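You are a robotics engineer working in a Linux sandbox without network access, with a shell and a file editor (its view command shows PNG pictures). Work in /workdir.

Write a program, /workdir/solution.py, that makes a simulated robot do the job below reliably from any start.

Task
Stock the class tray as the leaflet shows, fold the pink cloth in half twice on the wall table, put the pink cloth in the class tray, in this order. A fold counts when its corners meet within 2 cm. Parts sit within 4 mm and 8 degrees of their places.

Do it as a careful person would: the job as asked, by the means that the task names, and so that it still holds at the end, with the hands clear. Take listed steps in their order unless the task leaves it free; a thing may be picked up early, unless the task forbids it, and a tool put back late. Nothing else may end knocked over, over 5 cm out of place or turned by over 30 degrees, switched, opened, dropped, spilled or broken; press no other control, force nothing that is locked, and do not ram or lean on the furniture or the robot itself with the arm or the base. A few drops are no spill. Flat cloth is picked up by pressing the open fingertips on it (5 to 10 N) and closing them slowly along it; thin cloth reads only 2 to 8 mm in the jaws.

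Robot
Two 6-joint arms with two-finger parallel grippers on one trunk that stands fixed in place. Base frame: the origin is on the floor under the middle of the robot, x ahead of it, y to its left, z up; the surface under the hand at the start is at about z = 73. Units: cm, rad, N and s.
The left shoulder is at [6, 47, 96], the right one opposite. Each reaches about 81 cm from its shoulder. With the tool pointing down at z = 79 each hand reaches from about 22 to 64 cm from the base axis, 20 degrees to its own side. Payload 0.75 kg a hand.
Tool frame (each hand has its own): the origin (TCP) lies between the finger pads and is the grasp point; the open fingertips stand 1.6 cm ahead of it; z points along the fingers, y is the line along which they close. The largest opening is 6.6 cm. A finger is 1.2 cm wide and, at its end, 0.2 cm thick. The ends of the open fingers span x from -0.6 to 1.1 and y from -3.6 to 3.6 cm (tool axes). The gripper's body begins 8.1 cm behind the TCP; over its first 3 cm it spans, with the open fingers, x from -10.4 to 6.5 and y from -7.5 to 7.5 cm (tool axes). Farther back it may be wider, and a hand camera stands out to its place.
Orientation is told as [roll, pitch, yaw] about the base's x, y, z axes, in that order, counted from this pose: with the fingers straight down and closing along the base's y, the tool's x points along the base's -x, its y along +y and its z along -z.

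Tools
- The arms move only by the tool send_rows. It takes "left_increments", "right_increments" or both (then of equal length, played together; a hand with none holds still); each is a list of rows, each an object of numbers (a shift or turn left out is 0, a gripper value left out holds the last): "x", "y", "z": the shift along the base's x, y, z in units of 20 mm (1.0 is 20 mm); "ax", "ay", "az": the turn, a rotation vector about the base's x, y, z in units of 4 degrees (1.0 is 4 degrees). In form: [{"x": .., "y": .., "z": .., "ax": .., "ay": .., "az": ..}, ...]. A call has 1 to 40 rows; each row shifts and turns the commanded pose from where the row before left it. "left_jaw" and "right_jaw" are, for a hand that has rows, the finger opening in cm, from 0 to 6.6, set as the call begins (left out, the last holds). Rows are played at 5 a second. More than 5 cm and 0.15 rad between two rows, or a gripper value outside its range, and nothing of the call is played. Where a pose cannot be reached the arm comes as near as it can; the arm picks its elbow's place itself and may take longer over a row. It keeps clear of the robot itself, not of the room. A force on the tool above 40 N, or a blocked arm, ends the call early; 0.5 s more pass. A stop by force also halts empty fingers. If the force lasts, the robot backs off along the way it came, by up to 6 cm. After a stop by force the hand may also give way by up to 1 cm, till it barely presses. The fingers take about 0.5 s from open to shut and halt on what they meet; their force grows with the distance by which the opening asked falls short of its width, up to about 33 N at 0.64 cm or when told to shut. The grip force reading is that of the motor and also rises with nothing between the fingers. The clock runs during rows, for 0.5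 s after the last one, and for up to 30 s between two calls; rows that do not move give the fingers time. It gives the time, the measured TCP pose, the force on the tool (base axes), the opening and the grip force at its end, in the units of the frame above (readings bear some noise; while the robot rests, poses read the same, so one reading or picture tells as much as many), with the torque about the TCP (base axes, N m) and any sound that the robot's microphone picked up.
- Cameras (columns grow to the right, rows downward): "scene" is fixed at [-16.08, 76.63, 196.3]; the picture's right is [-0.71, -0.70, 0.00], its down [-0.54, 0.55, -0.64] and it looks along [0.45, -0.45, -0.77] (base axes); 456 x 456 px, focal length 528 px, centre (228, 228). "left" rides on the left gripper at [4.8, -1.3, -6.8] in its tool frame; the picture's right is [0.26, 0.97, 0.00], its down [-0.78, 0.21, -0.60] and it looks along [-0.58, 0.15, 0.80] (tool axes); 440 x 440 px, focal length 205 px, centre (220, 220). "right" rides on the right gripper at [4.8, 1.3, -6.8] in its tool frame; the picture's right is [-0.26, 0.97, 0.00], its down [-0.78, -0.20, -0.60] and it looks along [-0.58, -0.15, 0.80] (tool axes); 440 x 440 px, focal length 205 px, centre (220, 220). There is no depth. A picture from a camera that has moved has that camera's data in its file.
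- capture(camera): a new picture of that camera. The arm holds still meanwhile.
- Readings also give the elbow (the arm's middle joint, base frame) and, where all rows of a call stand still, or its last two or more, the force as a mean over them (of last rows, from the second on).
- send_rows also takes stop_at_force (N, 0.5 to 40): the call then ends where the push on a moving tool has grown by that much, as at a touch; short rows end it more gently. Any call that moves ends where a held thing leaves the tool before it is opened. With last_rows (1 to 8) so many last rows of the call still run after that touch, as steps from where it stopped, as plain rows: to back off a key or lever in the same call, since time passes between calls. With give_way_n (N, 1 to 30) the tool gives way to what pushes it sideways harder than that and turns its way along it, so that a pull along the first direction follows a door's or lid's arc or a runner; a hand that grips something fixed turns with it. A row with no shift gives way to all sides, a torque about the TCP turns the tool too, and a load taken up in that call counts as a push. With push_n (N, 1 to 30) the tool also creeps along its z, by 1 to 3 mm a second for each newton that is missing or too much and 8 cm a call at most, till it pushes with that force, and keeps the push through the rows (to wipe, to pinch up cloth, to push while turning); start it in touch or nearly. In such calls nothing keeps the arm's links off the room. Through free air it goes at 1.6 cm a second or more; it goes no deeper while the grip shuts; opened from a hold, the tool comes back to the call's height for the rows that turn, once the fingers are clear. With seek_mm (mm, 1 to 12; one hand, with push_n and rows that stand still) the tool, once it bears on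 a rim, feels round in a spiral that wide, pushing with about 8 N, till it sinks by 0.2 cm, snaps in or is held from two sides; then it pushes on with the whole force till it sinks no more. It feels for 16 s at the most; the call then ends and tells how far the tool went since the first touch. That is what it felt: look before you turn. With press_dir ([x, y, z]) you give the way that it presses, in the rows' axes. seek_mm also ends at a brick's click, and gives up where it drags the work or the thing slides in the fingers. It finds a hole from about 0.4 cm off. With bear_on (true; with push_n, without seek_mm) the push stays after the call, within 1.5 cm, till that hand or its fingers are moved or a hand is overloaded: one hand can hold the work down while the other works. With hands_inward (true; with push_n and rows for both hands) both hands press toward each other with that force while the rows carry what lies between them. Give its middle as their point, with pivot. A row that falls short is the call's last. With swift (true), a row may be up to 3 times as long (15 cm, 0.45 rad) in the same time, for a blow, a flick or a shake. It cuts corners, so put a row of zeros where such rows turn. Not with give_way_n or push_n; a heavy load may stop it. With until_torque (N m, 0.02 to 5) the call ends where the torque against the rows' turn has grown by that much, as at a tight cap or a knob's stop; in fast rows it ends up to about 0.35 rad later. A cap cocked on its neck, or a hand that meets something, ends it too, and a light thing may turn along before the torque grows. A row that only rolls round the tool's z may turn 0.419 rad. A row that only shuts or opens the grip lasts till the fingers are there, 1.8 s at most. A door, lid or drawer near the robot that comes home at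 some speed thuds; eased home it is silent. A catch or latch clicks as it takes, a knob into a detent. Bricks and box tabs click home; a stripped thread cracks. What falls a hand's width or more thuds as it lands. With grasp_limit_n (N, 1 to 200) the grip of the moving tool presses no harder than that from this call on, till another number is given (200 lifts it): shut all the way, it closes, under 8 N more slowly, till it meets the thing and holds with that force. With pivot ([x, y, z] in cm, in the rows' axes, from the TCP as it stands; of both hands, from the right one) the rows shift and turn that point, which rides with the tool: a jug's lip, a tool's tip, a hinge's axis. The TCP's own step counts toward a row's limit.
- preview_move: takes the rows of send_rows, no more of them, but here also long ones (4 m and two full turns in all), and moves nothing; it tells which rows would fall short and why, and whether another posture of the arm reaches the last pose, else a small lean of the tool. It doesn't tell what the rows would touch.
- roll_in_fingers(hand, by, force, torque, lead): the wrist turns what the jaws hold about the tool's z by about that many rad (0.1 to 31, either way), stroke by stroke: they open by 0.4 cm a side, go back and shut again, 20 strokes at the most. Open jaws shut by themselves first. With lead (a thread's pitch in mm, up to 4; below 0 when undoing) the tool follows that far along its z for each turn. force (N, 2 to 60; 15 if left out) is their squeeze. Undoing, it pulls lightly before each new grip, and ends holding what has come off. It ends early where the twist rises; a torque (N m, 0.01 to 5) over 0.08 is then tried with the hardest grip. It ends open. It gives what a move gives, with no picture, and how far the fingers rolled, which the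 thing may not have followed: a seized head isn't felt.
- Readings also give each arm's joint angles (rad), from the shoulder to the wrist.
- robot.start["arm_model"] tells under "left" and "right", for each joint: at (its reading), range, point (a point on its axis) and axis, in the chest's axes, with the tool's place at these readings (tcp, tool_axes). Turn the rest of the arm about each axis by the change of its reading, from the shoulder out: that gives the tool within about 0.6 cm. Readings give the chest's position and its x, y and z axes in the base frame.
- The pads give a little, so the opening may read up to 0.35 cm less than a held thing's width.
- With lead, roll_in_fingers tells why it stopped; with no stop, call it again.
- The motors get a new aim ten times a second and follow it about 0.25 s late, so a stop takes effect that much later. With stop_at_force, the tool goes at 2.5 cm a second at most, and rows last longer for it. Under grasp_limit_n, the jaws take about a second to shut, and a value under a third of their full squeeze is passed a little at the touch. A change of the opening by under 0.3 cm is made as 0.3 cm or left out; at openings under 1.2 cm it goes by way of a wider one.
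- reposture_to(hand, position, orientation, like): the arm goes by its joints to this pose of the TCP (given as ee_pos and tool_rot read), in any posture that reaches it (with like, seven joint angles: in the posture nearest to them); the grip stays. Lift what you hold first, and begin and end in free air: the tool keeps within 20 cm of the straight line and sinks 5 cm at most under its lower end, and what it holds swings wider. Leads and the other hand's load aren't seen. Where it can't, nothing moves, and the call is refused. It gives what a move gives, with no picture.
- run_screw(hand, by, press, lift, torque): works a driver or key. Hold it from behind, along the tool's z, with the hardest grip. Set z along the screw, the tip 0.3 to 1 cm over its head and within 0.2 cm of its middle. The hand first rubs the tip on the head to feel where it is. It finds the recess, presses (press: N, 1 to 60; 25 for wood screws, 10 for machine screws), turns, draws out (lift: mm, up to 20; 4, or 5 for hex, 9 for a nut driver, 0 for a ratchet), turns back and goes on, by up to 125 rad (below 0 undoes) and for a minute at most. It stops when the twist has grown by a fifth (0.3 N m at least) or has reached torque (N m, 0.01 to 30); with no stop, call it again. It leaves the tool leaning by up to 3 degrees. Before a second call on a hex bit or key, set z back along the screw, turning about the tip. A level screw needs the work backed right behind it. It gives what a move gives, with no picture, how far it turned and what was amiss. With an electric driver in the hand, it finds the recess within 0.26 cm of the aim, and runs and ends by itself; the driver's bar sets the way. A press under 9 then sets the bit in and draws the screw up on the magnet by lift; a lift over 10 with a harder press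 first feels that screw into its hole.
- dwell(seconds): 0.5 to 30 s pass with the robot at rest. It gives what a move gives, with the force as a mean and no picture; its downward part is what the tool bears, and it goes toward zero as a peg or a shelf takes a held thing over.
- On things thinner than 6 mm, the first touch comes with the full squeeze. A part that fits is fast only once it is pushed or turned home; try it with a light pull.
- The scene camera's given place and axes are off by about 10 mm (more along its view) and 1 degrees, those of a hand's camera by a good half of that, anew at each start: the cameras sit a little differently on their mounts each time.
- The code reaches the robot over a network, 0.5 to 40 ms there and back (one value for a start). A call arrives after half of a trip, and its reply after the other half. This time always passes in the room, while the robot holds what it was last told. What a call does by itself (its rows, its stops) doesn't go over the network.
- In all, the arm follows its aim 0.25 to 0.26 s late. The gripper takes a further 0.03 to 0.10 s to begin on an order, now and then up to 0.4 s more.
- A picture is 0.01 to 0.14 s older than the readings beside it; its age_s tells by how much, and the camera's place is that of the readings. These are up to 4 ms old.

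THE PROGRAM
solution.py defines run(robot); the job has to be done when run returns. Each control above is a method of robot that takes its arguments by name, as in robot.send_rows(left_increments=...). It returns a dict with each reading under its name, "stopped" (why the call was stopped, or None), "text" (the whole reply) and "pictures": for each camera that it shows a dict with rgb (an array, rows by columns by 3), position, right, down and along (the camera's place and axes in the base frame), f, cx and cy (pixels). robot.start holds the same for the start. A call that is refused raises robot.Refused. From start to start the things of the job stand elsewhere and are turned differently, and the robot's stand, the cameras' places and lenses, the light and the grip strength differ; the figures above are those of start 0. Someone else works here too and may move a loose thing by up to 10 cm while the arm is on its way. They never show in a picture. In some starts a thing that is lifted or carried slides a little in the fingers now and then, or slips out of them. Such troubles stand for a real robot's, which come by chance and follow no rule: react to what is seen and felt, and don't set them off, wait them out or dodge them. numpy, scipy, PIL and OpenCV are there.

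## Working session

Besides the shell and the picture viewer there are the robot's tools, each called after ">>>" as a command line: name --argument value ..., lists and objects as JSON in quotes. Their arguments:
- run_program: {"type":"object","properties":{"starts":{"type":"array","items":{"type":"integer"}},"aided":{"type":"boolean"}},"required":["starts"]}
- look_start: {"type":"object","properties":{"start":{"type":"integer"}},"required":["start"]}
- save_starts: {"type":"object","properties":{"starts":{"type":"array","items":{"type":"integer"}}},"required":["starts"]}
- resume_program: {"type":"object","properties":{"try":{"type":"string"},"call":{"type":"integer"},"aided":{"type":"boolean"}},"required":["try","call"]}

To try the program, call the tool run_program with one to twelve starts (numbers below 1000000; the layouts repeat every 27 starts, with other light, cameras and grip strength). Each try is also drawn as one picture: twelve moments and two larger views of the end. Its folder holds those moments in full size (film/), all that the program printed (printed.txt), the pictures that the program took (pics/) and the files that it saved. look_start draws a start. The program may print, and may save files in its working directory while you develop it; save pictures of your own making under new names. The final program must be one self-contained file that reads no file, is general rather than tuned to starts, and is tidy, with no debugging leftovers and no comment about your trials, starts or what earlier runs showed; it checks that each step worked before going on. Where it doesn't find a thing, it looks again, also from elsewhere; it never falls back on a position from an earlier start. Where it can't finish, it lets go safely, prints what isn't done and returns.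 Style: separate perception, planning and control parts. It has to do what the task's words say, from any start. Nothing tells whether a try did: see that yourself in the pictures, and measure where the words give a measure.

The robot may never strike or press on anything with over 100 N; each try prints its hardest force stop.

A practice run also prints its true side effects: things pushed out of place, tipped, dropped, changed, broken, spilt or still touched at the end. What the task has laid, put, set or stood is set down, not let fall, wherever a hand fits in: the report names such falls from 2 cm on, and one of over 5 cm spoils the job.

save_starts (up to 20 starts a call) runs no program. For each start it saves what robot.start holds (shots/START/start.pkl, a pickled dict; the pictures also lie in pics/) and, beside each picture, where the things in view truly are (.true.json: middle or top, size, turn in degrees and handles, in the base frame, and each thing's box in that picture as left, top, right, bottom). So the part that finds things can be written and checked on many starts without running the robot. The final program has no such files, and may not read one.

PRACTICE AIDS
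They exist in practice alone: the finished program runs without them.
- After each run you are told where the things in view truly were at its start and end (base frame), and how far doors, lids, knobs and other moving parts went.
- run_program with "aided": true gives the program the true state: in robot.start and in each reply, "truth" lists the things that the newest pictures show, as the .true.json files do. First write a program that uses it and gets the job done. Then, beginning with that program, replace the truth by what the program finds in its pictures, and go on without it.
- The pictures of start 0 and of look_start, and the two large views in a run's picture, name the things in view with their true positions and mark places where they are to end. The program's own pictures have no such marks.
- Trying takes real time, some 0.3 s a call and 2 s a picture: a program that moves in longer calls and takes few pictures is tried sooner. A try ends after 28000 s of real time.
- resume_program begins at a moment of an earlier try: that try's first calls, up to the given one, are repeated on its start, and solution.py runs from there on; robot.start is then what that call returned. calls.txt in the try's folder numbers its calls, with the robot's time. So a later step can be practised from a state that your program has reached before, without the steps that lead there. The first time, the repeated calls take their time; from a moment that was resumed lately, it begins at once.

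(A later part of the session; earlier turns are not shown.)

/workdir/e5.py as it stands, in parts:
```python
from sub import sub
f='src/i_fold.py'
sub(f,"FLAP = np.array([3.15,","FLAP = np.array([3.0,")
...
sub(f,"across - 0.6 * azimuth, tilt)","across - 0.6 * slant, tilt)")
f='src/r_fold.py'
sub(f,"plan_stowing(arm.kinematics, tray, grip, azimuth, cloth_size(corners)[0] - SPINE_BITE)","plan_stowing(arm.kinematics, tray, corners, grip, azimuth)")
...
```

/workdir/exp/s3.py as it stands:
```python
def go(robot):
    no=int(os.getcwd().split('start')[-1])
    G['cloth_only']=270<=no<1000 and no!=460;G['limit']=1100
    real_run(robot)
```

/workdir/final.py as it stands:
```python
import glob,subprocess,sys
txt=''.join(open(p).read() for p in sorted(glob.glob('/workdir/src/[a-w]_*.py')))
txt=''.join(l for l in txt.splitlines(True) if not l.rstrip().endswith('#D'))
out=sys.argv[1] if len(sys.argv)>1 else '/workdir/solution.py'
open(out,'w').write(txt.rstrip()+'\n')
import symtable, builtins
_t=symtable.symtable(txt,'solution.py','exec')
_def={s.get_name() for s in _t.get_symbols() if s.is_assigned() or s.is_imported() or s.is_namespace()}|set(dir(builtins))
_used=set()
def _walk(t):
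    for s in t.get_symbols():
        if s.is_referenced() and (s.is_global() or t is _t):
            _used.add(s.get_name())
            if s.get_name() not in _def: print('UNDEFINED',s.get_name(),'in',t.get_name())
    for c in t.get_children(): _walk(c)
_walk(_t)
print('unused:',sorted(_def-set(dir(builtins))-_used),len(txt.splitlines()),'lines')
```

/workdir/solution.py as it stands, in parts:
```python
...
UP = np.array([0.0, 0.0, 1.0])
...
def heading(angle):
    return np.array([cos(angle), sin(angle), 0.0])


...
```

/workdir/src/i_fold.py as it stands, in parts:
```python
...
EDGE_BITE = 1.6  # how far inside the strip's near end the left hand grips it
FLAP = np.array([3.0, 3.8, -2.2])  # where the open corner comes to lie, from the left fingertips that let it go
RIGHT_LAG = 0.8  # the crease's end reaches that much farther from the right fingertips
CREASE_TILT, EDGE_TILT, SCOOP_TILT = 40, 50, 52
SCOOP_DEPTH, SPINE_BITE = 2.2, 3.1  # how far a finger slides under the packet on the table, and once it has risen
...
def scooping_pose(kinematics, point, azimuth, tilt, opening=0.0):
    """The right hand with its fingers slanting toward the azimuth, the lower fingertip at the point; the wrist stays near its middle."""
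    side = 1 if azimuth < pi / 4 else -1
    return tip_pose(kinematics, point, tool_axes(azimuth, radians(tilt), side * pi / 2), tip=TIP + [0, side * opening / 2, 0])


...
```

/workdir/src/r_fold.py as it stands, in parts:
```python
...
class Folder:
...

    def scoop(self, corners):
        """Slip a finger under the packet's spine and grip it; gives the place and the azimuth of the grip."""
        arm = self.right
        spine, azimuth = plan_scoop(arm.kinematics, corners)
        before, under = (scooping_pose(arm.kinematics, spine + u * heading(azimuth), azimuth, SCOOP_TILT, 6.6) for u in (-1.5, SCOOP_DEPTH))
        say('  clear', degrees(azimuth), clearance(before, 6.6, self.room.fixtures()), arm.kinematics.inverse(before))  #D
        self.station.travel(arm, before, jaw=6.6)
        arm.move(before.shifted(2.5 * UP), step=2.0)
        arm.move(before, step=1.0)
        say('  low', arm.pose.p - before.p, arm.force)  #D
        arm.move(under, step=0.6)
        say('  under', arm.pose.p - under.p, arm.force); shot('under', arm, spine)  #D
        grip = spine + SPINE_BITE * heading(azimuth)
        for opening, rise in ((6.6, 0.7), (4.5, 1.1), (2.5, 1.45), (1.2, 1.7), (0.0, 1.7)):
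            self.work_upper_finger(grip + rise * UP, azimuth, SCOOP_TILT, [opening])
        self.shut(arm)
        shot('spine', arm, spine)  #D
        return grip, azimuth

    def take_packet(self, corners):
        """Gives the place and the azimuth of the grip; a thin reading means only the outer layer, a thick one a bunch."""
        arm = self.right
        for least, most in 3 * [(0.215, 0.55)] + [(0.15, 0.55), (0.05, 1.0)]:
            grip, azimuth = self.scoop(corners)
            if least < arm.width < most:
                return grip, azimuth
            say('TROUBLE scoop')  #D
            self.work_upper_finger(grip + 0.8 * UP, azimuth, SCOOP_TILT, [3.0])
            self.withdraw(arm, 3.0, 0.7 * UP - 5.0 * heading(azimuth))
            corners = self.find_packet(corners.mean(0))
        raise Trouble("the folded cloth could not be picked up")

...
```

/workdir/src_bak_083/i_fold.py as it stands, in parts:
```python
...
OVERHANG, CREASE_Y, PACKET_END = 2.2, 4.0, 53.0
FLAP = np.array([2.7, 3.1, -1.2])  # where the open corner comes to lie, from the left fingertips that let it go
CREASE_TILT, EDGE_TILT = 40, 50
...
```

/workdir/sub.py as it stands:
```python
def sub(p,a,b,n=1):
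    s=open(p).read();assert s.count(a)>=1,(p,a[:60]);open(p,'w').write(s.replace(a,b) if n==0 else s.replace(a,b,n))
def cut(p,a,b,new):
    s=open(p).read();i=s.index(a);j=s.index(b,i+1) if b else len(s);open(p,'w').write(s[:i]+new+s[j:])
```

View /workdir/v/m.png

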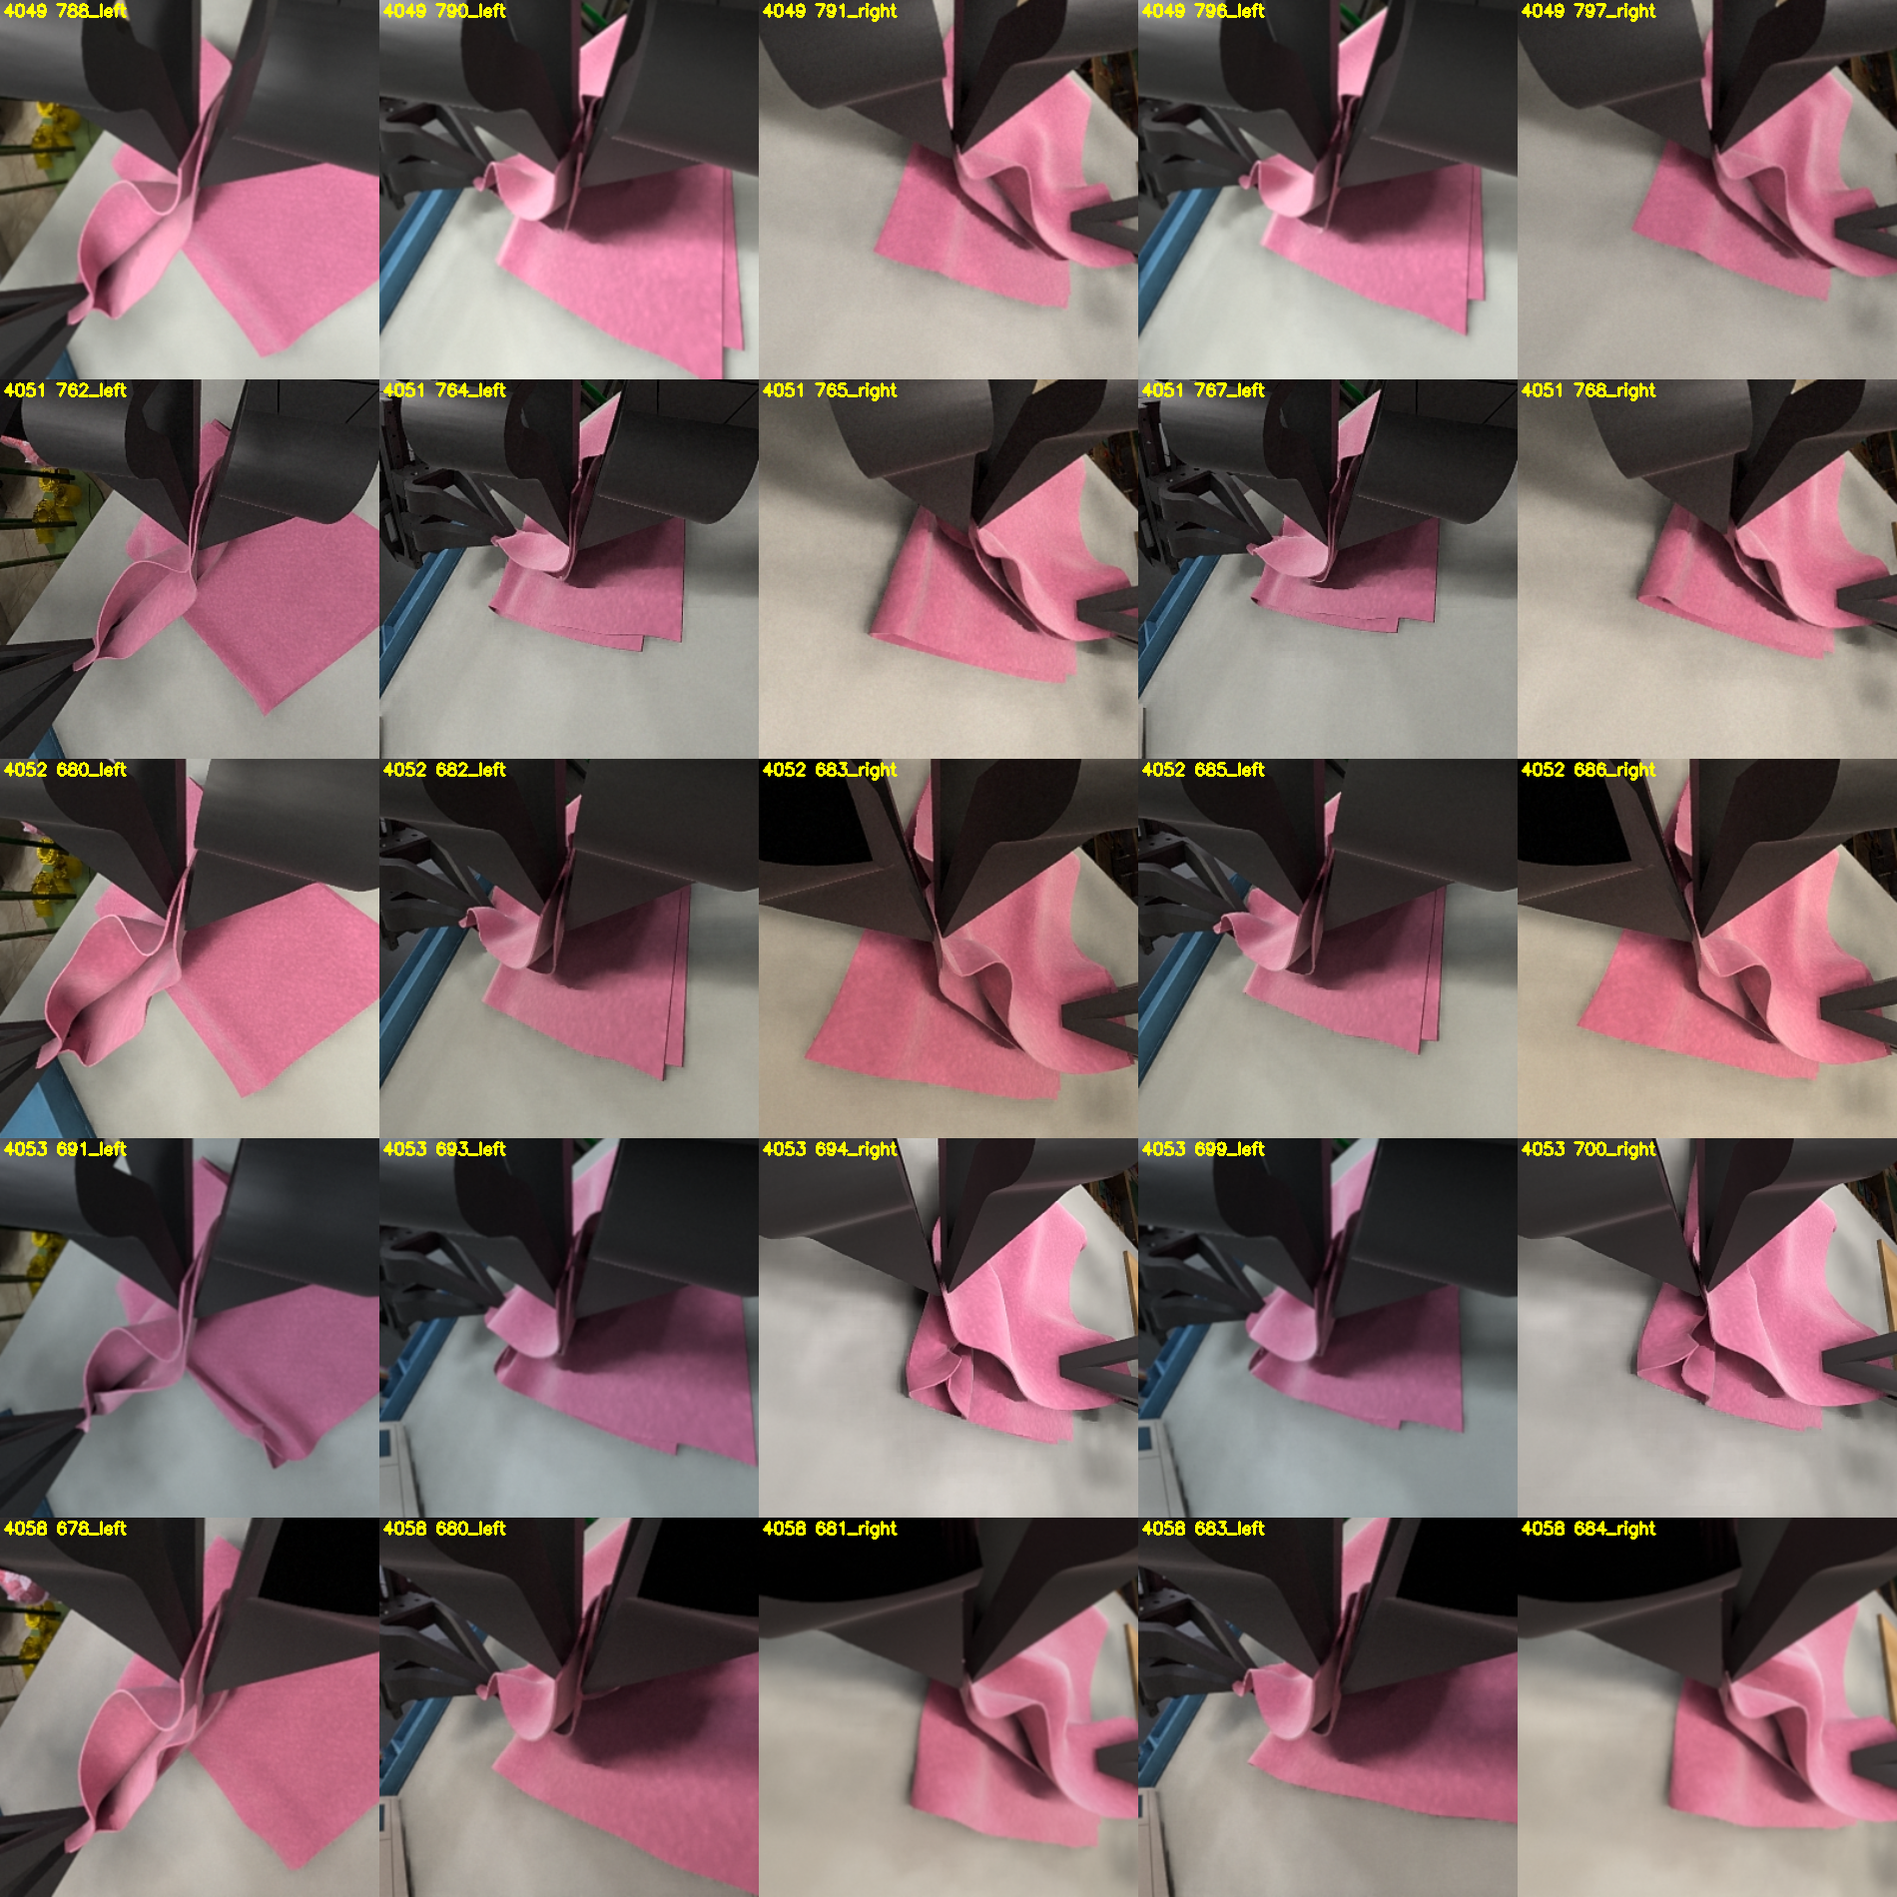

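```bash
cd /workdir && python - <<'EOF'
import glob,re
num=r'-?\d+\.?\d*'
R=[]
for d in sorted(glob.glob('runs/09[5-9]_*')+glob.glob('runs/10[0-4]_*')):
    try: L=open(d+'/out.txt',errors='ignore').read().split('\n')
    except: continue
    lo=un=pu=None
    for l in L:
        if l.startswith('  low ['): lo=list(map(float,re.findall(num,l)))
        if l.startswith('  under ['): un=list(map(float,re.findall(num,l)))
        if l.startswith('P') and ' under ' in l and un: pu=list(map(float,re.findall(num,l.split(' under ')[1].split('|')[0])))
        if l.startswith('P') and ' spine ' in l and lo and un:
            R.append((float(l.split('spread')[1].split()[1]),d[5:].replace('start',''),'low z %.2f fz %.0f'%(lo[2],lo[5]),'under',un[:3],'fz %.0f'%un[5],pu))
for r in sorted(R): print(*r)
EOF
```

```text
0.0 103_3002 low z 0.08 fz 6 under [-0.25, 0.18, 0.11] fz 6 [18.0, 6.8, -0.0]
0.0 103_3002 low z 0.13 fz 4 under [-0.28, 0.15, 0.12] fz 8 [17.9, 7.1, -0.0]
0.0 103_3002 low z 0.18 fz 6 under [-0.0, 0.14, 0.14] fz 6 [18.4, 7.3, -0.0]
0.18 097_462 low z 0.20 fz 8 under [-0.74, 0.38, 0.21] fz 8 [16.6, 6.3, -0.0]
0.18 097_462 low z 0.20 fz 8 under [-0.45, 0.26, 0.19] fz 9 [17.1, 6.3, -0.0]
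0.21 097_462 low z 0.20 fz 9 under [-0.5, 0.45, 0.23] fz 8 [16.9, 7.3, -0.0]
0.24 097_461 low z 0.14 fz 5 under [-0.17, -0.1, 0.01] fz 6 [15.7, 7.0, 0.1]
0.24 097_462 low z 0.24 fz 9 under [-0.14, 0.16, 0.23] fz 9 [15.3, 8.3, -0.0]
0.24 097_463 low z 0.13 fz 7 under [-0.51, 0.34, 0.12] fz 8 [16.1, 7.3, -0.0]
0.24 097_465 low z 0.06 fz 8 under [-0.43, 0.28, 0.02] fz 8 [17.1, 5.9, -0.0]
0.24 103_3003 low z 0.11 fz 5 under [-0.28, 0.05, 0.08] fz 7 [16.3, 5.7, -0.0]
0.24 103_3010 low z 0.16 fz 5 under [-0.18, 0.16, 0.03] fz 7 [15.0, 8.1, -0.0]
0.24 103_3019 low z 0.05 fz 5 under [-0.56, 0.18, 0.08] fz 8 [17.5, 5.8, -0.0]
0.24 104_489 low z 0.08 fz 8 under [-0.34, 0.17, 0.06] fz 8 [17.4, 5.8, -0.0]
0.24 104_498 low z 0.19 fz 7 under [-0.73, 0.52, 0.16] fz 11 [17.2, 6.3, -0.0]
0.24 104_505 low z 0.73 fz 13 under [-1.5, 1.0, 0.72] fz 9 [16.9, 5.8, -0.0]
0.25 097_459 low z 0.03 fz 6 under [-0.21, 0.05, 0.07] fz 7 [15.7, 7.3, -0.0]
0.25 097_468 low z 0.18 fz 8 under [-0.63, 0.42, 0.14] fz 10 [16.4, 7.3, 0.1]
0.25 097_470 low z 0.35 fz 10 under [-0.73, 0.48, 0.36] fz 10 [16.6, 5.9, -0.0]
0.25 103_3007 low z 0.09 fz 6 under [-0.6, 0.36, 0.09] fz 8 [16.4, 6.2, -0.0]
0.25 104_497 low z 0.25 fz 6 under [-0.09, 0.38, 0.09] fz 8 [17.3, 6.4, -0.0]
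0.25 104_504 low z 0.15 fz 5 under [-0.32, 0.26, 0.1] fz 7 [17.8, 6.7, 0.1]
0.26 097_464 low z 0.27 fz 11 under [-0.76, 0.47, 0.29] fz 10 [16.5, 6.5, -0.0]
0.26 097_469 low z 0.21 fz 7 under [-0.95, 0.49, 0.2] fz 8 [17.1, 5.4, 0.1]
0.26 103_3011 low z 0.23 fz 9 under [-0.6, 0.38, 0.23] fz 7 [16.7, 7.2, -0.0]
0.26 104_494 low z 0.20 fz 6 under [-0.4, 0.29, 0.19] fz 10 [16.5, 6.5, 0.1]
0.26 104_499 low z 0.29 fz 8 under [-0.84, 0.58, 0.27] fz 12 [16.4, 6.8, -0.0]
0.26 104_510 low z 0.42 fz 9 under [-0.94, 0.73, 0.42] fz 12 [14.3, 10.5, -0.0]
0.26 104_511 low z 0.17 fz 5 under [-0.42, 0.15, -0.03] fz 7 [16.8, 6.5, -0.0]
0.27 097_467 low z 0.17 fz 6 under [-0.29, 0.24, 0.13] fz 6 [16.3, 6.0, -0.0]
0.27 103_3013 low z -0.11 fz 6 under [0.04, -0.06, -0.1] fz 6 [16.0, 8.5, 0.1]
0.27 103_3017 low z 0.12 fz 6 under [-0.09, 0.06, 0.02] fz 6 [16.6, 5.5, -0.0]
0.33 103_2041 low z 0.27 fz 9 under [-0.95, 0.6, 0.28] fz 6 [16.0, 7.3, -0.0]
0.36 103_3002 low z 0.12 fz 5 under [-0.14, 0.26, 0.19] fz 8 [17.3, 6.7, -0.0]
0.36 104_507 low z 0.05 fz 5 under [-0.11, 0.01, -0.04] fz 6 [16.8, 5.9, 0.1]
0.38 104_506 low z -0.05 fz 8 under [-0.29, -0.03, -0.04] fz 8 [16.7, 6.5, -0.0]
0.4 097_466 low z 0.18 fz 7 under [-0.71, 0.48, 0.2] fz 7 [16.5, 6.6, 0.1]
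0.41 103_2039 low z 0.31 fz 6 under [-0.7, 0.5, 0.34] fz 9 [17.0, 7.0, -0.0]
0.43 104_492 low z 0.10 fz 4 under [-0.6, 0.23, -0.01] fz 9 [16.9, 6.3, -0.0]
0.74 104_489 low z 0.08 fz 8 under [-0.33, 0.23, 0.07] fz 7 [17.2, 5.7, -0.0]
0.77 104_489 low z 0.08 fz 8 under [-0.29, 0.2, 0.08] fz 7 [17.1, 5.7, -0.0]
0.96 104_489 low z 0.10 fz 5 under [-0.49, 0.16, 0.09] fz 9 [17.1, 6.2, -0.0]
```

```bash
cd /workdir && cp -r src src_bak_106 && python - <<'EOF'
from sub import sub
sub('src/i_fold.py',"FLAP = np.array([3.0,","FLAP = np.array([2.7,")
f='src/r_fold.py'
sub(f,'''    def scoop(self, corners):
        """Slip a finger under the packet's spine and grip it; gives the place and the azimuth of the grip."""''','''    def scoop(self, corners, sink):
        """Slip a finger, aimed this far into the table, under the packet's spine and grip it; gives the grip's place and azimuth."""''')
sub(f,"before, under = (scooping_pose(arm.kinematics, spine + u * heading(azimuth), azimuth, SCOOP_TILT, 6.6) for u in (-1.5, SCOOP_DEPTH))",
"before, under = (scooping_pose(arm.kinematics, spine + u * heading(azimuth) - sink * UP, azimuth, SCOOP_TILT, 6.6)\n                         for u in (-1.5, SCOOP_DEPTH))")
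sub(f,'''        for least, most in 3 * [(0.215, 0.55)] + [(0.15, 0.55), (0.05, 1.0)]:
            grip, azimuth = self.scoop(corners)
''','''        for attempt, (least, most) in enumerate(3 * [(0.215, 0.55)] + [(0.15, 0.55), (0.05, 1.0)]):
            grip, azimuth = self.scoop(corners, 0.3 * (attempt % 2))
''')
EOF
python build.py exp/dbg.py exp/s3.py && python final.py && python -c "import solution" && cp solution.py final_107.py && diff final_105.py solution.py; grep -c "self.scoop(" solution.py
```

```text
unused: ['run'] 2538 lines
1421c1421
< FLAP = np.array([3.0, 3.8, -2.2])  # where the open corner comes to lie, from the left fingertips that let it go
---
> FLAP = np.array([2.7, 3.8, -2.2])  # where the open corner comes to lie, from the left fingertips that let it go
2469,2470c2469,2470
<     def scoop(self, corners):
<         """Slip a finger under the packet's spine and grip it; gives the place and the azimuth of the grip."""
---
>     def scoop(self, corners, sink):
>         """Slip a finger, aimed this far into the table, under the packet's spine and grip it; gives the grip's place and azimuth."""
2473c2473,2474
<         before, under = (scooping_pose(arm.kinematics, spine + u * heading(azimuth), azimuth, SCOOP_TILT, 6.6) for u in (-1.5, SCOOP_DEPTH))
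---
>         before, under = (scooping_pose(arm.kinematics, spine + u * heading(azimuth) - sink * UP, azimuth, SCOOP_TILT, 6.6)
>                          for u in (-1.5, SCOOP_DEPTH))
2487,2488c2488,2489
<         for least, most in 3 * [(0.215, 0.55)] + [(0.15, 0.55), (0.05, 1.0)]:
<             grip, azimuth = self.scoop(corners)
---
>         for attempt, (least, most) in enumerate(3 * [(0.215, 0.55)] + [(0.15, 0.55), (0.05, 1.0)]):
>             grip, azimuth = self.scoop(corners, 0.3 * (attempt % 2))
1
```

>>> run_program --starts '[4060,4061,4062,4063,4064,4065,4066,4067,4068,4069]' --aided false

```text
start 4060: the program ran to its end; ended at 925 s after 654 calls; force stops 0; side effects: none; picture: runs/107_start4060/film.png
truly, at the start (base frame, cm): class tray middle [57.0, -39.4, 76.4], turned -90.0 degrees; ribbon spool middle [35.7, 25.1, 74.3], turned 1.0 degrees; ribbon spool middle [47.2, 17.1, 73.9], turned -57.0 degrees; ribbon spool middle [34.9, 35.7, 74.2], turned -27.0 degrees; ribbon spool middle [56.9, 21.9, 74.5], turned 44.0 degrees; ribbon spool middle [59.4, 30.6, 74.5], turned 50.0 degrees; stamen tube middle [71.1, 26.8, 73.8], turned 89.0 degrees; stamen tube middle [64.2, 14.1, 76.4], turned -87.0 degrees; stamen tube middle [37.3, 41.8, 76.4], turned 129.0 degrees; stamen tube middle [75.1, 33.4, 76.4], turned -65.0 degrees; tint pot middle [41.9, 33.0, 75.7], turned -7.0 degrees; tint pot middle [50.6, 31.7, 75.7], turned -15.0 degrees; pink cloth middle [50.6, -5.6, 73.1], its own corners [[38.4, 12.2, 73.1], [35.0, -20.8, 73.1], [62.6, -23.0, 73.1], [66.1, 8.9, 73.1]], 99% lying open; class tray top [51.3, -39.4, 73.5], turned -90.0 degrees; parts board middle [52.2, 29.5, 74.1], turned -90.0 degrees;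 leaflet middle [73.7, -4.9, 87.7], turned -90.0 degrees
truly, at the end (base frame, cm): class tray middle [57.1, -39.3, 76.4], turned -91.0 degrees; ribbon spool middle [70.6, -31.6, 74.7], turned 22.0 degrees; ribbon spool middle [70.4, -47.2, 74.7], turned 70.0 degrees; ribbon spool middle [70.7, -31.6, 76.5], turned -77.0 degrees; ribbon spool middle [70.5, -47.2, 76.5], turned -115.0 degrees; ribbon spool middle [70.7, -31.6, 78.3], turned 71.0 degrees; stamen tube middle [65.3, -32.4, 77.2], turned 94.0 degrees; stamen tube middle [65.3, -37.1, 77.2], turned -117.0 degrees; stamen tube middle [65.2, -41.6, 77.2], turned 109.0 degrees; stamen tube middle [65.2, -46.3, 77.2], turned -69.0 degrees; tint pot middle [71.1, -37.2, 75.9], turned -139.0 degrees; tint pot middle [71.1, -41.6, 75.9], turned -127.0 degrees; pink cloth middle [50.5, -39.5, 73.7], its own corners [[56.8, -31.1, 73.8], [56.4, -31.2, 73.7], [56.3, -31.6, 73.6], [56.7, -31.3, 73.9]], 26% lying open; wall table top [56.0, -5.0, 73.0], turned -90.0 degrees; class tray top [51.3, -39.2, 73.5], turned -91.0 degrees; parts board middle [52.0, 29.5, 74.1], turned -90.0 degrees
The tray is stocked and the folded cloth lies in it.

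start 4061: the program ran to its end; ended at 883 s after 643 calls; force stops 0; side effects: none; picture: runs/107_start4061/film.png
truly, at the start (base frame, cm): class tray middle [49.5, -26.5, 76.4], turned -91.0 degrees; ribbon spool middle [32.8, 58.8, 73.9], turned -67.0 degrees; ribbon spool middle [41.3, 57.9, 73.9], turned 71.0 degrees; ribbon spool middle [29.8, 48.5, 74.2], turned 97.0 degrees; ribbon spool middle [67.4, 44.4, 73.9], turned 114.0 degrees; ribbon spool middle [36.9, 45.5, 74.5], turned -173.0 degrees; stamen tube middle [56.1, 43.2, 77.0], turned -44.0 degrees; stamen tube middle [46.2, 46.2, 77.0], turned 144.0 degrees; stamen tube middle [61.6, 50.9, 77.0], turned -179.0 degrees; stamen tube middle [47.2, 30.2, 76.4], turned 177.0 degrees; tint pot middle [32.6, 31.5, 74.3], turned -171.0 degrees; tint pot middle [56.9, 56.0, 75.1], turned -115.0 degrees; pink cloth middle [44.3, 8.7, 73.1], its own corners [[29.0, 24.0, 73.1], [31.8, -9.1, 73.1], [59.3, -6.2, 73.1], [56.8, 25.8, 73.1]], 99% lying open; wall table top [51.1, 10.0, 73.0], turned -90.0 degrees; class tray top [43.7, -26.5, 73.5], turned -91.0 degrees; parts board middle [47.2, 44.5, 74.1], turned -90.0 degrees
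truly, at the end (base frame, cm): class tray middle [48.8, -26.7, 76.4], turned -91.0 degrees; ribbon spool middle [62.5, -19.2, 74.7], turned -98.0 degrees; ribbon spool middle [62.2, -34.8, 74.7], turned -38.0 degrees; ribbon spool middle [62.5, -19.2, 76.5], turned -96.0 degrees; ribbon spool middle [62.2, -34.7, 76.5], turned 2.0 degrees; ribbon spool middle [62.5, -19.2, 78.3], turned 117.0 degrees; stamen tube middle [57.2, -19.9, 77.2], turned -124.0 degrees; stamen tube middle [57.1, -24.6, 77.2], turned 84.0 degrees; stamen tube middle [57.0, -29.1, 77.2], turned 85.0 degrees; stamen tube middle [56.9, -33.7, 77.2], turned 104.0 degrees; tint pot middle [62.9, -24.7, 75.9], turned -139.0 degrees; tint pot middle [62.7, -29.1, 75.9], turned -154.0 degrees; pink cloth middle [42.1, -25.9, 73.8], its own corners [[48.2, -17.6, 73.7], [48.4, -17.7, 73.7], [48.6, -18.1, 73.6], [48.4, -18.0, 73.8]], 25% lying open; wall table top [51.1, 10.0, 73.0], turned -90.0 degrees; class tray top [43.1, -26.5, 73.5], turned -91.0 degrees; parts board middle [47.2, 44.5, 74.1], turned -90.0 degrees
The tray is stocked and the folded cloth lies in it.

start 4062: the program ran to its end; ended at 701 s after 534 calls; force stops 0; side effects: none; picture: runs/107_start4062/film.png
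truly, at the start (base frame, cm): class tray middle [48.2, -35.5, 76.4], turned -86.0 degrees; ribbon spool middle [29.8, 34.9, 74.2], turned -11.0 degrees; ribbon spool middle [48.6, 43.4, 74.5], turned -15.0 degrees; ribbon spool middle [38.6, 43.8, 74.5], turned 76.0 degrees; ribbon spool middle [47.7, 31.3, 74.5], turned 166.0 degrees; ribbon spool middle [31.6, 21.9, 73.9], turned 3.0 degrees; stamen tube middle [41.2, 49.6, 76.4], turned -75.0 degrees; stamen tube middle [55.3, 27.0, 77.0], turned -83.0 degrees; stamen tube middle [59.6, 34.5, 77.0], turned -83.0 degrees; stamen tube middle [62.9, 47.8, 76.4], turned 81.0 degrees; tint pot middle [66.5, 26.0, 75.1], turned 36.0 degrees; tint pot middle [37.4, 34.1, 75.7], turned 118.0 degrees; pink cloth middle [43.4, -0.2, 73.1], its own corners [[29.8, 16.6, 73.1], [29.2, -16.6, 73.1], [56.8, -16.5, 73.1], [57.6, 15.6, 73.1]], 99% lying open; wall table top [51.0, 0.0, 73.0], turned -90.0 degrees; class tray top [42.4, -36.0, 73.5], turned -86.0 degrees; leaflet middle [67.9, 0.0, 87.7], turned -88.0 degrees
truly, at the end (base frame, cm): class tray middle [48.2, -35.6, 76.4], turned -85.0 degrees; ribbon spool middle [61.0, -26.8, 74.7], turned 102.0 degrees; ribbon spool middle [62.3, -42.3, 74.7], turned -171.0 degrees; ribbon spool middle [61.0, -26.7, 76.5], turned -4.0 degrees; ribbon spool middle [62.3, -42.3, 76.5], turned 137.0 degrees; ribbon spool middle [60.9, -26.8, 78.3], turned -91.0 degrees; stamen tube middle [55.8, -28.1, 77.2], turned 177.0 degrees; stamen tube middle [37.9, 0.6, 76.5], turned 37.0 degrees; stamen tube middle [59.7, 34.5, 77.0], turned -83.0 degrees; stamen tube middle [62.9, 47.8, 76.4], turned 81.0 degrees; tint pot middle [62.0, -32.3, 75.9], turned 18.0 degrees; tint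 pot middle [62.3, -36.7, 75.9], turned 89.0 degrees; pink cloth middle [47.7, -0.5, 73.1], its own corners [[33.7, 15.8, 73.1], [33.7, -17.1, 73.1], [61.3, -17.0, 73.1], [61.4, 15.6, 73.1]], 99% lying open; wall table top [51.0, 0.0, 73.0], turned -90.0 degrees; class tray top [42.4, -36.1, 73.5], turned -85.0 degrees; parts board middle [47.3, 34.5, 74.1], turned -90.0 degrees
Stopped, because the orange tube is not where it was. Not done: stock the orange tube, stock the cream tube, stock the pink tube, fold the cloth twice, put the cloth in the tray.

start 4063: the program ran to its end; ended at 929 s after 661 calls; force stops 0; side effects: none; picture: runs/107_start4063/film.png
truly, at the start (base frame, cm): class tray middle [49.8, -35.0, 76.4], turned -93.0 degrees; ribbon spool middle [53.2, 26.9, 74.5], turned -4.0 degrees; ribbon spool middle [38.9, 22.3, 73.9], turned 3.0 degrees; ribbon spool middle [31.1, 46.6, 73.9], turned 155.0 degrees; ribbon spool middle [31.3, 27.0, 74.4], turned 111.0 degrees; ribbon spool middle [33.9, 35.4, 74.5], turned -179.0 degrees; stamen tube middle [39.1, 35.0, 77.0], turned 158.0 degrees; stamen tube middle [41.8, 42.7, 77.0], turned -175.0 degrees; stamen tube middle [48.2, 41.3, 77.0], turned -66.0 degrees; stamen tube middle [67.5, 32.1, 76.4], turned -87.0 degrees; tint pot middle [69.3, 43.5, 75.1], turned -131.0 degrees; tint pot middle [65.2, 28.9, 74.3], turned 94.0 degrees; pink cloth middle [42.9, -2.8, 73.1], its own corners [[29.1, 13.8, 73.1], [28.8, -19.4, 73.1], [56.5, -19.0, 73.1], [56.9, 13.1, 73.1]], 100% lying open; wall table top [51.0, 0.0, 73.0], turned -90.0 degrees; class tray top [44.1, -34.7, 73.5], turned -93.0 degrees; parts board middle [47.2, 34.5, 74.1], turned -90.0 degrees
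truly, at the end (base frame, cm): class tray middle [49.7, -35.0, 76.4], turned -93.0 degrees; ribbon spool middle [63.6, -28.0, 74.7], turned -65.0 degrees; ribbon spool middle [62.7, -43.6, 74.7], turned -8.0 degrees; ribbon spool middle [63.6, -28.0, 76.5], turned 168.0 degrees; ribbon spool middle [62.7, -43.6, 76.5], turned 167.0 degrees; ribbon spool middle [63.6, -28.0, 78.3], turned 101.0 degrees; stamen tube middle [58.3, -28.6, 77.2], turned 62.0 degrees; stamen tube middle [58.0, -33.2, 77.2], turned 87.0 degrees; stamen tube middle [57.7, -37.8, 77.2], turned -148.0 degrees; stamen tube middle [57.5, -42.4, 77.2], turned -154.0 degrees; tint pot middle [63.8, -33.6, 75.9], turned 128.0 degrees; tint pot middle [63.5, -37.9, 75.9], turned 174.0 degrees; pink cloth middle [42.8, -33.2, 73.8], its own corners [[48.2, -24.7, 73.8], [49.2, -24.9, 73.8], [49.2, -25.4, 73.6], [48.4, -25.1, 73.8]], 26% lying open; wall table top [51.0, 0.0, 73.0], turned -90.0 degrees; class tray top [43.9, -34.6, 73.5], turned -93.0 degrees; parts board middle [47.2, 34.5, 74.1], turned -90.0 degrees
The tray is stocked and the folded cloth lies in it.

start 4064: the program ran to its end; ended at 933 s after 697 calls; force stops 0; side effects: none; picture: runs/107_start4064/film.png
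truly, at the start (base frame, cm): class tray middle [54.0, -29.0, 76.4], turned -90.0 degrees; ribbon spool middle [35.9, 45.1, 74.3], turned -87.0 degrees; ribbon spool middle [52.0, 33.0, 74.5], turned -70.0 degrees; ribbon spool middle [48.1, 41.6, 74.5], turned 56.0 degrees; ribbon spool middle [64.8, 53.0, 73.9], turned -139.0 degrees; ribbon spool middle [57.6, 25.6, 73.9], turned -173.0 degrees; stamen tube middle [54.3, 50.9, 76.4], turned -145.0 degrees; stamen tube middle [47.6, 48.1, 77.0], turned -146.0 degrees; stamen tube middle [40.2, 50.8, 76.4], turned 142.0 degrees; stamen tube middle [50.9, 26.3, 76.4], turned 107.0 degrees; tint pot middle [70.8, 43.0, 75.1], turned 132.0 degrees; tint pot middle [71.0, 30.9, 74.3], turned 90.0 degrees; pink cloth middle [50.7, 6.5, 73.1], its own corners [[36.8, 23.0, 73.1], [36.7, -10.2, 73.1], [64.4, -9.6, 73.1], [64.6, 22.5, 73.1]], 98% lying open; wall table top [56.1, 5.0, 73.0], turned -90.0 degrees; class tray top [48.2, -29.0, 73.5], turned -90.0 degrees; parts board middle [52.2, 39.5, 74.1], turned -90.0 degrees
truly, at the end (base frame, cm): class tray middle [53.7, -29.2, 76.4], turned -90.0 degrees; ribbon spool middle [67.3, -21.5, 74.7], turned -142.0 degrees; ribbon spool middle [67.1, -37.1, 74.7], turned -123.0 degrees; ribbon spool middle [67.3, -21.5, 76.5], turned -165.0 degrees; ribbon spool middle [67.1, -37.1, 76.5], turned 140.0 degrees; ribbon spool middle [67.2, -21.5, 78.3], turned -149.0 degrees; stamen tube middle [62.0, -22.4, 77.2], turned 137.0 degrees; stamen tube middle [61.9, -27.0, 77.2], turned 153.0 degrees; stamen tube middle [61.9, -31.6, 77.2], turned 113.0 degrees; stamen tube middle [61.8, -36.1, 77.2], turned 68.0 degrees; tint pot middle [67.8, -27.1, 75.9], turned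 21.0 degrees; tint pot middle [67.7, -31.5, 75.9], turned 88.0 degrees; pink cloth middle [47.5, -29.6, 73.7], its own corners [[53.8, -21.2, 73.8], [53.7, -21.2, 73.7], [53.6, -21.9, 73.6], [53.4, -21.5, 73.9]], 27% lying open; wall table top [56.1, 5.0, 73.0], turned -90.0 degrees; class tray top [48.0, -29.2, 73.5], turned -90.0 degrees; parts board middle [52.2, 39.5, 74.1], turned -90.0 degrees
The tray is stocked and the folded cloth lies in it.

start 4065: the program ran to its end; ended at 1127 s after 870 calls; force stops 0; side effects: none; picture: runs/107_start4065/film.png
truly, at the start (base frame, cm): class tray middle [54.5, -29.3, 76.4], turned -89.0 degrees; ribbon spool middle [40.2, 35.0, 74.5], turned 180.0 degrees; ribbon spool middle [72.1, 37.8, 73.9], turned 179.0 degrees; ribbon spool middle [44.6, 28.0, 74.2], turned 131.0 degrees; ribbon spool middle [53.1, 41.0, 74.5], turned -16.0 degrees; ribbon spool middle [35.1, 48.9, 74.2], turned -14.0 degrees; stamen tube middle [46.1, 54.0, 76.4], turned 178.0 degrees; stamen tube middle [71.8, 44.6, 76.4], turned -43.0 degrees; stamen tube middle [41.1, 53.5, 76.4], turned -54.0 degrees; stamen tube middle [35.9, 27.3, 76.4], turned -127.0 degrees; tint pot middle [59.9, 41.2, 75.7], turned -55.0 degrees; tint pot middle [44.7, 43.5, 75.7], turned 117.0 degrees; pink cloth middle [49.7, 2.7, 73.1], its own corners [[34.2, 17.8, 73.1], [37.4, -15.3, 73.1], [64.9, -12.0, 73.1], [62.0, 20.0, 73.1]], 99% lying open; wall table top [56.1, 5.0, 73.0], turned -90.0 degrees; class tray top [48.7, -29.4, 73.5], turned -89.0 degrees; parts board middle [52.2, 39.5, 74.1], turned -90.0 degrees
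truly, at the end (base frame, cm): class tray middle [53.7, -29.6, 76.4], turned -89.0 degrees; ribbon spool middle [67.0, -21.5, 74.7], turned 90.0 degrees; ribbon spool middle [67.3, -37.1, 74.7], turned 32.0 degrees; ribbon spool middle [67.0, -21.5, 76.5], turned 123.0 degrees; ribbon spool middle [67.3, -37.1, 76.5], turned -95.0 degrees; ribbon spool middle [67.0, -21.5, 78.3], turned 174.0 degrees; stamen tube middle [61.8, -22.5, 77.2], turned 109.0 degrees; stamen tube middle [61.9, -27.1, 77.2], turned -122.0 degrees; stamen tube middle [61.9, -31.7, 77.2], turned 8.0 degrees; stamen tube middle [62.0, -36.3, 77.2], turned -117.0 degrees; tint pot middle [67.7, -27.1, 75.9], turned -143.0 degrees; tint pot middle [67.8, -31.4, 75.9], turned 105.0 degrees; pink cloth middle [47.3, -30.2, 73.8], its own corners [[53.2, -21.2, 73.7], [52.9, -21.9, 73.6], [53.0, -22.2, 73.6], [53.3, -21.9, 73.8]], 26% lying open; wall table top [56.1, 5.0, 73.0], turned -90.0 degrees; class tray top [48.0, -29.7, 73.5], turned -89.0 degrees; parts board middle [52.2, 39.5, 74.1], turned -90.0 degrees
The tray is stocked and the folded cloth lies in it.

start 4066: the program ran to its end; ended at 1079 s after 784 calls; force stops 0; side effects: none; picture: runs/107_start4066/film.png
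truly, at the start (base frame, cm): class tray middle [54.7, -30.2, 76.4], turned -84.0 degrees; ribbon spool middle [47.4, 28.6, 74.3], turned 96.0 degrees; ribbon spool middle [46.2, 50.7, 74.2], turned 176.0 degrees; ribbon spool middle [49.9, 43.1, 74.5], turned -139.0 degrees; ribbon spool middle [72.7, 38.6, 73.9], turned 131.0 degrees; ribbon spool middle [39.8, 32.8, 74.5], turned 40.0 degrees; stamen tube middle [54.1, 26.9, 76.4], turned 55.0 degrees; stamen tube middle [71.2, 45.3, 73.8], turned 74.0 degrees; stamen tube middle [39.4, 26.8, 76.4], turned 87.0 degrees; stamen tube middle [38.4, 52.4, 76.4], turned -7.0 degrees; tint pot middle [52.9, 54.2, 75.1], turned 42.0 degrees; tint pot middle [39.6, 43.6, 75.7], turned 103.0 degrees; pink cloth middle [50.7, 6.5, 73.1], its own corners [[36.8, 23.0, 73.1], [36.7, -10.2, 73.1], [64.4, -9.6, 73.1], [64.6, 22.5, 73.1]], 98% lying open; wall table top [56.1, 5.0, 73.0], turned -90.0 degrees; class tray top [49.0, -30.7, 73.5], turned -84.0 degrees; parts board middle [52.2, 39.5, 74.1], turned -90.0 degrees
truly, at the end (base frame, cm): class tray middle [54.2, -30.4, 76.4], turned -85.0 degrees; ribbon spool middle [66.8, -21.4, 74.7], turned -56.0 degrees; ribbon spool middle [68.4, -36.9, 74.7], turned 34.0 degrees; ribbon spool middle [66.9, -21.4, 76.5], turned 43.0 degrees; ribbon spool middle [68.3, -36.9, 76.5], turned -12.0 degrees; ribbon spool middle [66.9, -21.4, 78.3], turned 81.0 degrees; stamen tube middle [61.7, -22.7, 77.2], turned -1.0 degrees; stamen tube middle [62.1, -27.3, 77.2], turned -126.0 degrees; stamen tube middle [62.5, -31.9, 77.2], turned 61.0 degrees; stamen tube middle [63.0, -36.5, 77.2], turned 143.0 degrees; tint pot middle [67.9, -26.9, 75.9], turned -45.0 degrees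; tint pot middle [68.3, -31.3, 75.9], turned 103.0 degrees; pink cloth middle [47.7, -31.8, 74.2], its own corners [[53.2, -22.8, 73.7], [52.8, -23.8, 73.6], [52.5, -24.1, 73.6], [53.3, -23.3, 73.8]], 25% lying open; wall table top [56.1, 5.0, 73.0], turned -90.0 degrees; class tray top [48.5, -30.9, 73.5], turned -85.0 degrees; parts board middle [52.2, 39.5, 74.1], turned -90.0 degrees
The tray is stocked and the folded cloth lies in it.

start 4067: the program ran to its end; ended at 877 s after 632 calls; force stops 0; side effects: none; picture: runs/107_start4067/film.png
truly, at the start (base frame, cm): class tray middle [54.4, -28.9, 76.4], turned -87.0 degrees; ribbon spool middle [38.1, 26.9, 73.9], turned -33.0 degrees; ribbon spool middle [45.0, 52.2, 73.9], turned -76.0 degrees; ribbon spool middle [37.5, 47.1, 74.5], turned -119.0 degrees; ribbon spool middle [58.3, 36.8, 74.5], turned -138.0 degrees; ribbon spool middle [52.7, 45.2, 74.5], turned -51.0 degrees; stamen tube middle [48.0, 26.5, 76.4], turned -135.0 degrees; stamen tube middle [37.7, 38.8, 77.0], turned -91.0 degrees; stamen tube middle [36.5, 52.8, 76.4], turned 97.0 degrees; stamen tube middle [44.1, 46.6, 77.0], turned -110.0 degrees; tint pot middle [74.5, 36.0, 75.1], turned -106.0 degrees; tint pot middle [71.1, 48.5, 75.1], turned -62.0 degrees; pink cloth middle [49.0, 1.8, 73.1], its own corners [[33.8, 17.1, 73.1], [36.5, -16.0, 73.1], [64.0, -13.1, 73.1], [61.5, 18.9, 73.1]], 99% lying open; wall table top [56.1, 5.0, 73.0], turned -90.0 degrees; class tray top [48.6, -29.2, 73.5], turned -87.0 degrees; parts board middle [52.2, 39.5, 74.1], turned -90.0 degrees
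truly, at the end (base frame, cm): class tray middle [54.5, -28.8, 76.4], turned -87.0 degrees; ribbon spool middle [67.5, -20.3, 74.7], turned -168.0 degrees; ribbon spool middle [68.4, -35.9, 74.7], turned -139.0 degrees; ribbon spool middle [67.4, -20.3, 76.5], turned 118.0 degrees; ribbon spool middle [68.4, -35.9, 76.5], turned 133.0 degrees; ribbon spool middle [67.5, -20.2, 78.3], turned 138.0 degrees; stamen tube middle [62.3, -21.4, 77.2], turned 175.0 degrees; stamen tube middle [62.5, -26.1, 77.2], turned 180.0 degrees; stamen tube middle [62.8, -30.7, 77.2], turned 71.0 degrees; stamen tube middle [63.0, -35.2, 77.2], turned -137.0 degrees; tint pot middle [68.2, -25.8, 75.9], turned -158.0 degrees; tint pot middle [68.6, -30.2, 75.9], turned -103.0 degrees; pink cloth middle [47.9, -29.7, 73.7], its own corners [[53.8, -21.0, 73.8], [53.5, -21.0, 73.7], [53.5, -21.5, 73.6], [53.8, -21.4, 73.9]], 26% lying open; wall table top [56.1, 5.0, 73.0], turned -90.0 degrees; class tray top [48.7, -29.2, 73.5], turned -87.0 degrees; parts board middle [52.2, 39.5, 74.1], turned -90.0 degrees
The tray is stocked and the folded cloth lies in it.

start 4068: the program ran to its end; ended at 901 s after 663 calls; force stops 0; side effects: none; picture: runs/107_start4068/film.png
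truly, at the start (base frame, cm): class tray middle [52.3, -29.8, 76.4], turned -91.0 degrees; ribbon spool middle [38.0, 36.5, 74.5], turned 149.0 degrees; ribbon spool middle [74.6, 44.7, 73.9], turned -104.0 degrees; ribbon spool middle [49.1, 38.6, 74.5], turned 146.0 degrees; ribbon spool middle [59.4, 51.8, 73.9], turned 61.0 degrees; ribbon spool middle [51.6, 50.2, 74.3], turned 81.0 degrees; stamen tube middle [43.4, 47.1, 77.0], turned -29.0 degrees; stamen tube middle [39.9, 48.8, 77.0], turned -74.0 degrees; stamen tube middle [62.0, 25.5, 76.4], turned -161.0 degrees; stamen tube middle [58.9, 45.7, 77.0], turned -159.0 degrees; tint pot middle [54.3, 26.8, 75.1], turned 7.0 degrees; tint pot middle [45.7, 31.2, 75.7], turned 82.0 degrees; pink cloth middle [48.2, 2.9, 73.1], its own corners [[35.2, 20.2, 73.1], [33.4, -13.0, 73.1], [61.0, -13.9, 73.1], [63.0, 18.1, 73.1]], 99% lying open; wall table top [56.1, 5.0, 73.0], turned -90.0 degrees; class tray top [46.6, -29.8, 73.5], turned -91.0 degrees; parts board middle [52.2, 39.5, 74.1], turned -90.0 degrees
truly, at the end (base frame, cm): class tray middle [52.1, -29.8, 76.4], turned -91.0 degrees; ribbon spool middle [65.7, -22.2, 74.7], turned 60.0 degrees; ribbon spool middle [65.6, -37.7, 74.7], turned 125.0 degrees; ribbon spool middle [65.7, -22.2, 76.5], turned 49.0 degrees; ribbon spool middle [65.5, -37.8, 76.5], turned 38.0 degrees; ribbon spool middle [65.7, -22.1, 78.3], turned -80.0 degrees; stamen tube middle [60.4, -22.9, 77.2], turned -79.0 degrees; stamen tube middle [60.4, -27.6, 77.2], turned -106.0 degrees; stamen tube middle [60.3, -32.2, 77.2], turned 156.0 degrees; stamen tube middle [60.3, -36.8, 77.2], turned 129.0 degrees; tint pot middle [66.2, -27.7, 75.9], turned -23.0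 degrees; tint pot middle [66.1, -32.2, 75.9], turned 32.0 degrees; pink cloth middle [45.6, -30.3, 73.7], its own corners [[51.3, -21.7, 73.8], [51.5, -21.9, 73.6], [51.5, -22.4, 73.6], [51.3, -21.9, 73.8]], 26% lying open; wall table top [56.1, 5.0, 73.0], turned -90.0 degrees; class tray top [46.4, -29.7, 73.5], turned -91.0 degrees; parts board middle [52.2, 39.5, 74.1], turned -90.0 degrees
The tray is stocked and the folded cloth lies in it.

start 4069: the program ran to its end; ended at 890 s after 658 calls; force stops 0; side effects: none; picture: runs/107_start4069/film.png
truly, at the start (base frame, cm): class tray middle [53.6, -26.7, 76.4], turned -89.0 degrees; ribbon spool middle [43.3, 56.9, 73.9], turned -143.0 degrees; ribbon spool middle [39.1, 48.6, 74.5], turned 5.0 degrees; ribbon spool middle [36.9, 35.7, 74.5], turned -62.0 degrees; ribbon spool middle [62.5, 54.7, 74.4], turned -120.0 degrees; ribbon spool middle [54.5, 44.5, 74.5], turned 94.0 degrees; stamen tube middle [71.1, 38.6, 76.4], turned -110.0 degrees; stamen tube middle [71.6, 34.7, 76.4], turned -82.0 degrees; stamen tube middle [30.2, 48.2, 76.4], turned -140.0 degrees; stamen tube middle [47.4, 29.4, 76.4], turned 180.0 degrees; tint pot middle [54.3, 38.4, 75.7], turned 18.0 degrees; tint pot middle [71.4, 45.1, 75.1], turned 107.0 degrees; pink cloth middle [42.0, 11.3, 73.1], its own corners [[28.6, 28.3, 73.1], [27.5, -4.9, 73.1], [55.2, -5.2, 73.1], [56.4, 26.9, 73.1]], 99% lying open; wall table top [51.0, 10.0, 73.0], turned -90.0 degrees; class tray top [47.8, -26.8, 73.5], turned -89.0 degrees; leaflet middle [68.7, 7.7, 87.7], turned -91.0 degrees
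truly, at the end (base frame, cm): class tray middle [53.2, -26.7, 76.4], turned -89.0 degrees; ribbon spool middle [66.6, -18.7, 74.7], turned 37.0 degrees; ribbon spool middle [66.8, -34.3, 74.7], turned -5.0 degrees; ribbon spool middle [66.6, -18.7, 76.5], turned -172.0 degrees; ribbon spool middle [66.8, -34.4, 76.5], turned -179.0 degrees; ribbon spool middle [66.6, -18.7, 78.3], turned -56.0 degrees; stamen tube middle [61.3, -19.6, 77.2], turned -101.0 degrees; stamen tube middle [61.4, -24.3, 77.2], turned 159.0 degrees; stamen tube middle [61.4, -28.9, 77.2], turned 161.0 degrees; stamen tube middle [61.5, -33.5, 77.2], turned 119.0 degrees; tint pot middle [67.2, -24.2, 75.9], turned -12.0 degrees; tint pot middle [67.2, -28.7, 75.9], turned 128.0 degrees; pink cloth middle [46.3, -27.2, 73.8], its own corners [[51.8, -18.3, 73.8], [52.0, -18.8, 73.7], [52.3, -19.1, 73.6], [52.2, -18.8, 73.8]], 26% lying open; wall table top [51.0, 10.0, 73.0], turned -90.0 degrees; class tray top [47.5, -26.8, 73.5], turned -89.0 degrees; parts board middle [47.2, 44.5, 74.1], turned -90.0 degrees
The tray is stocked and the folded cloth lies in it.
```

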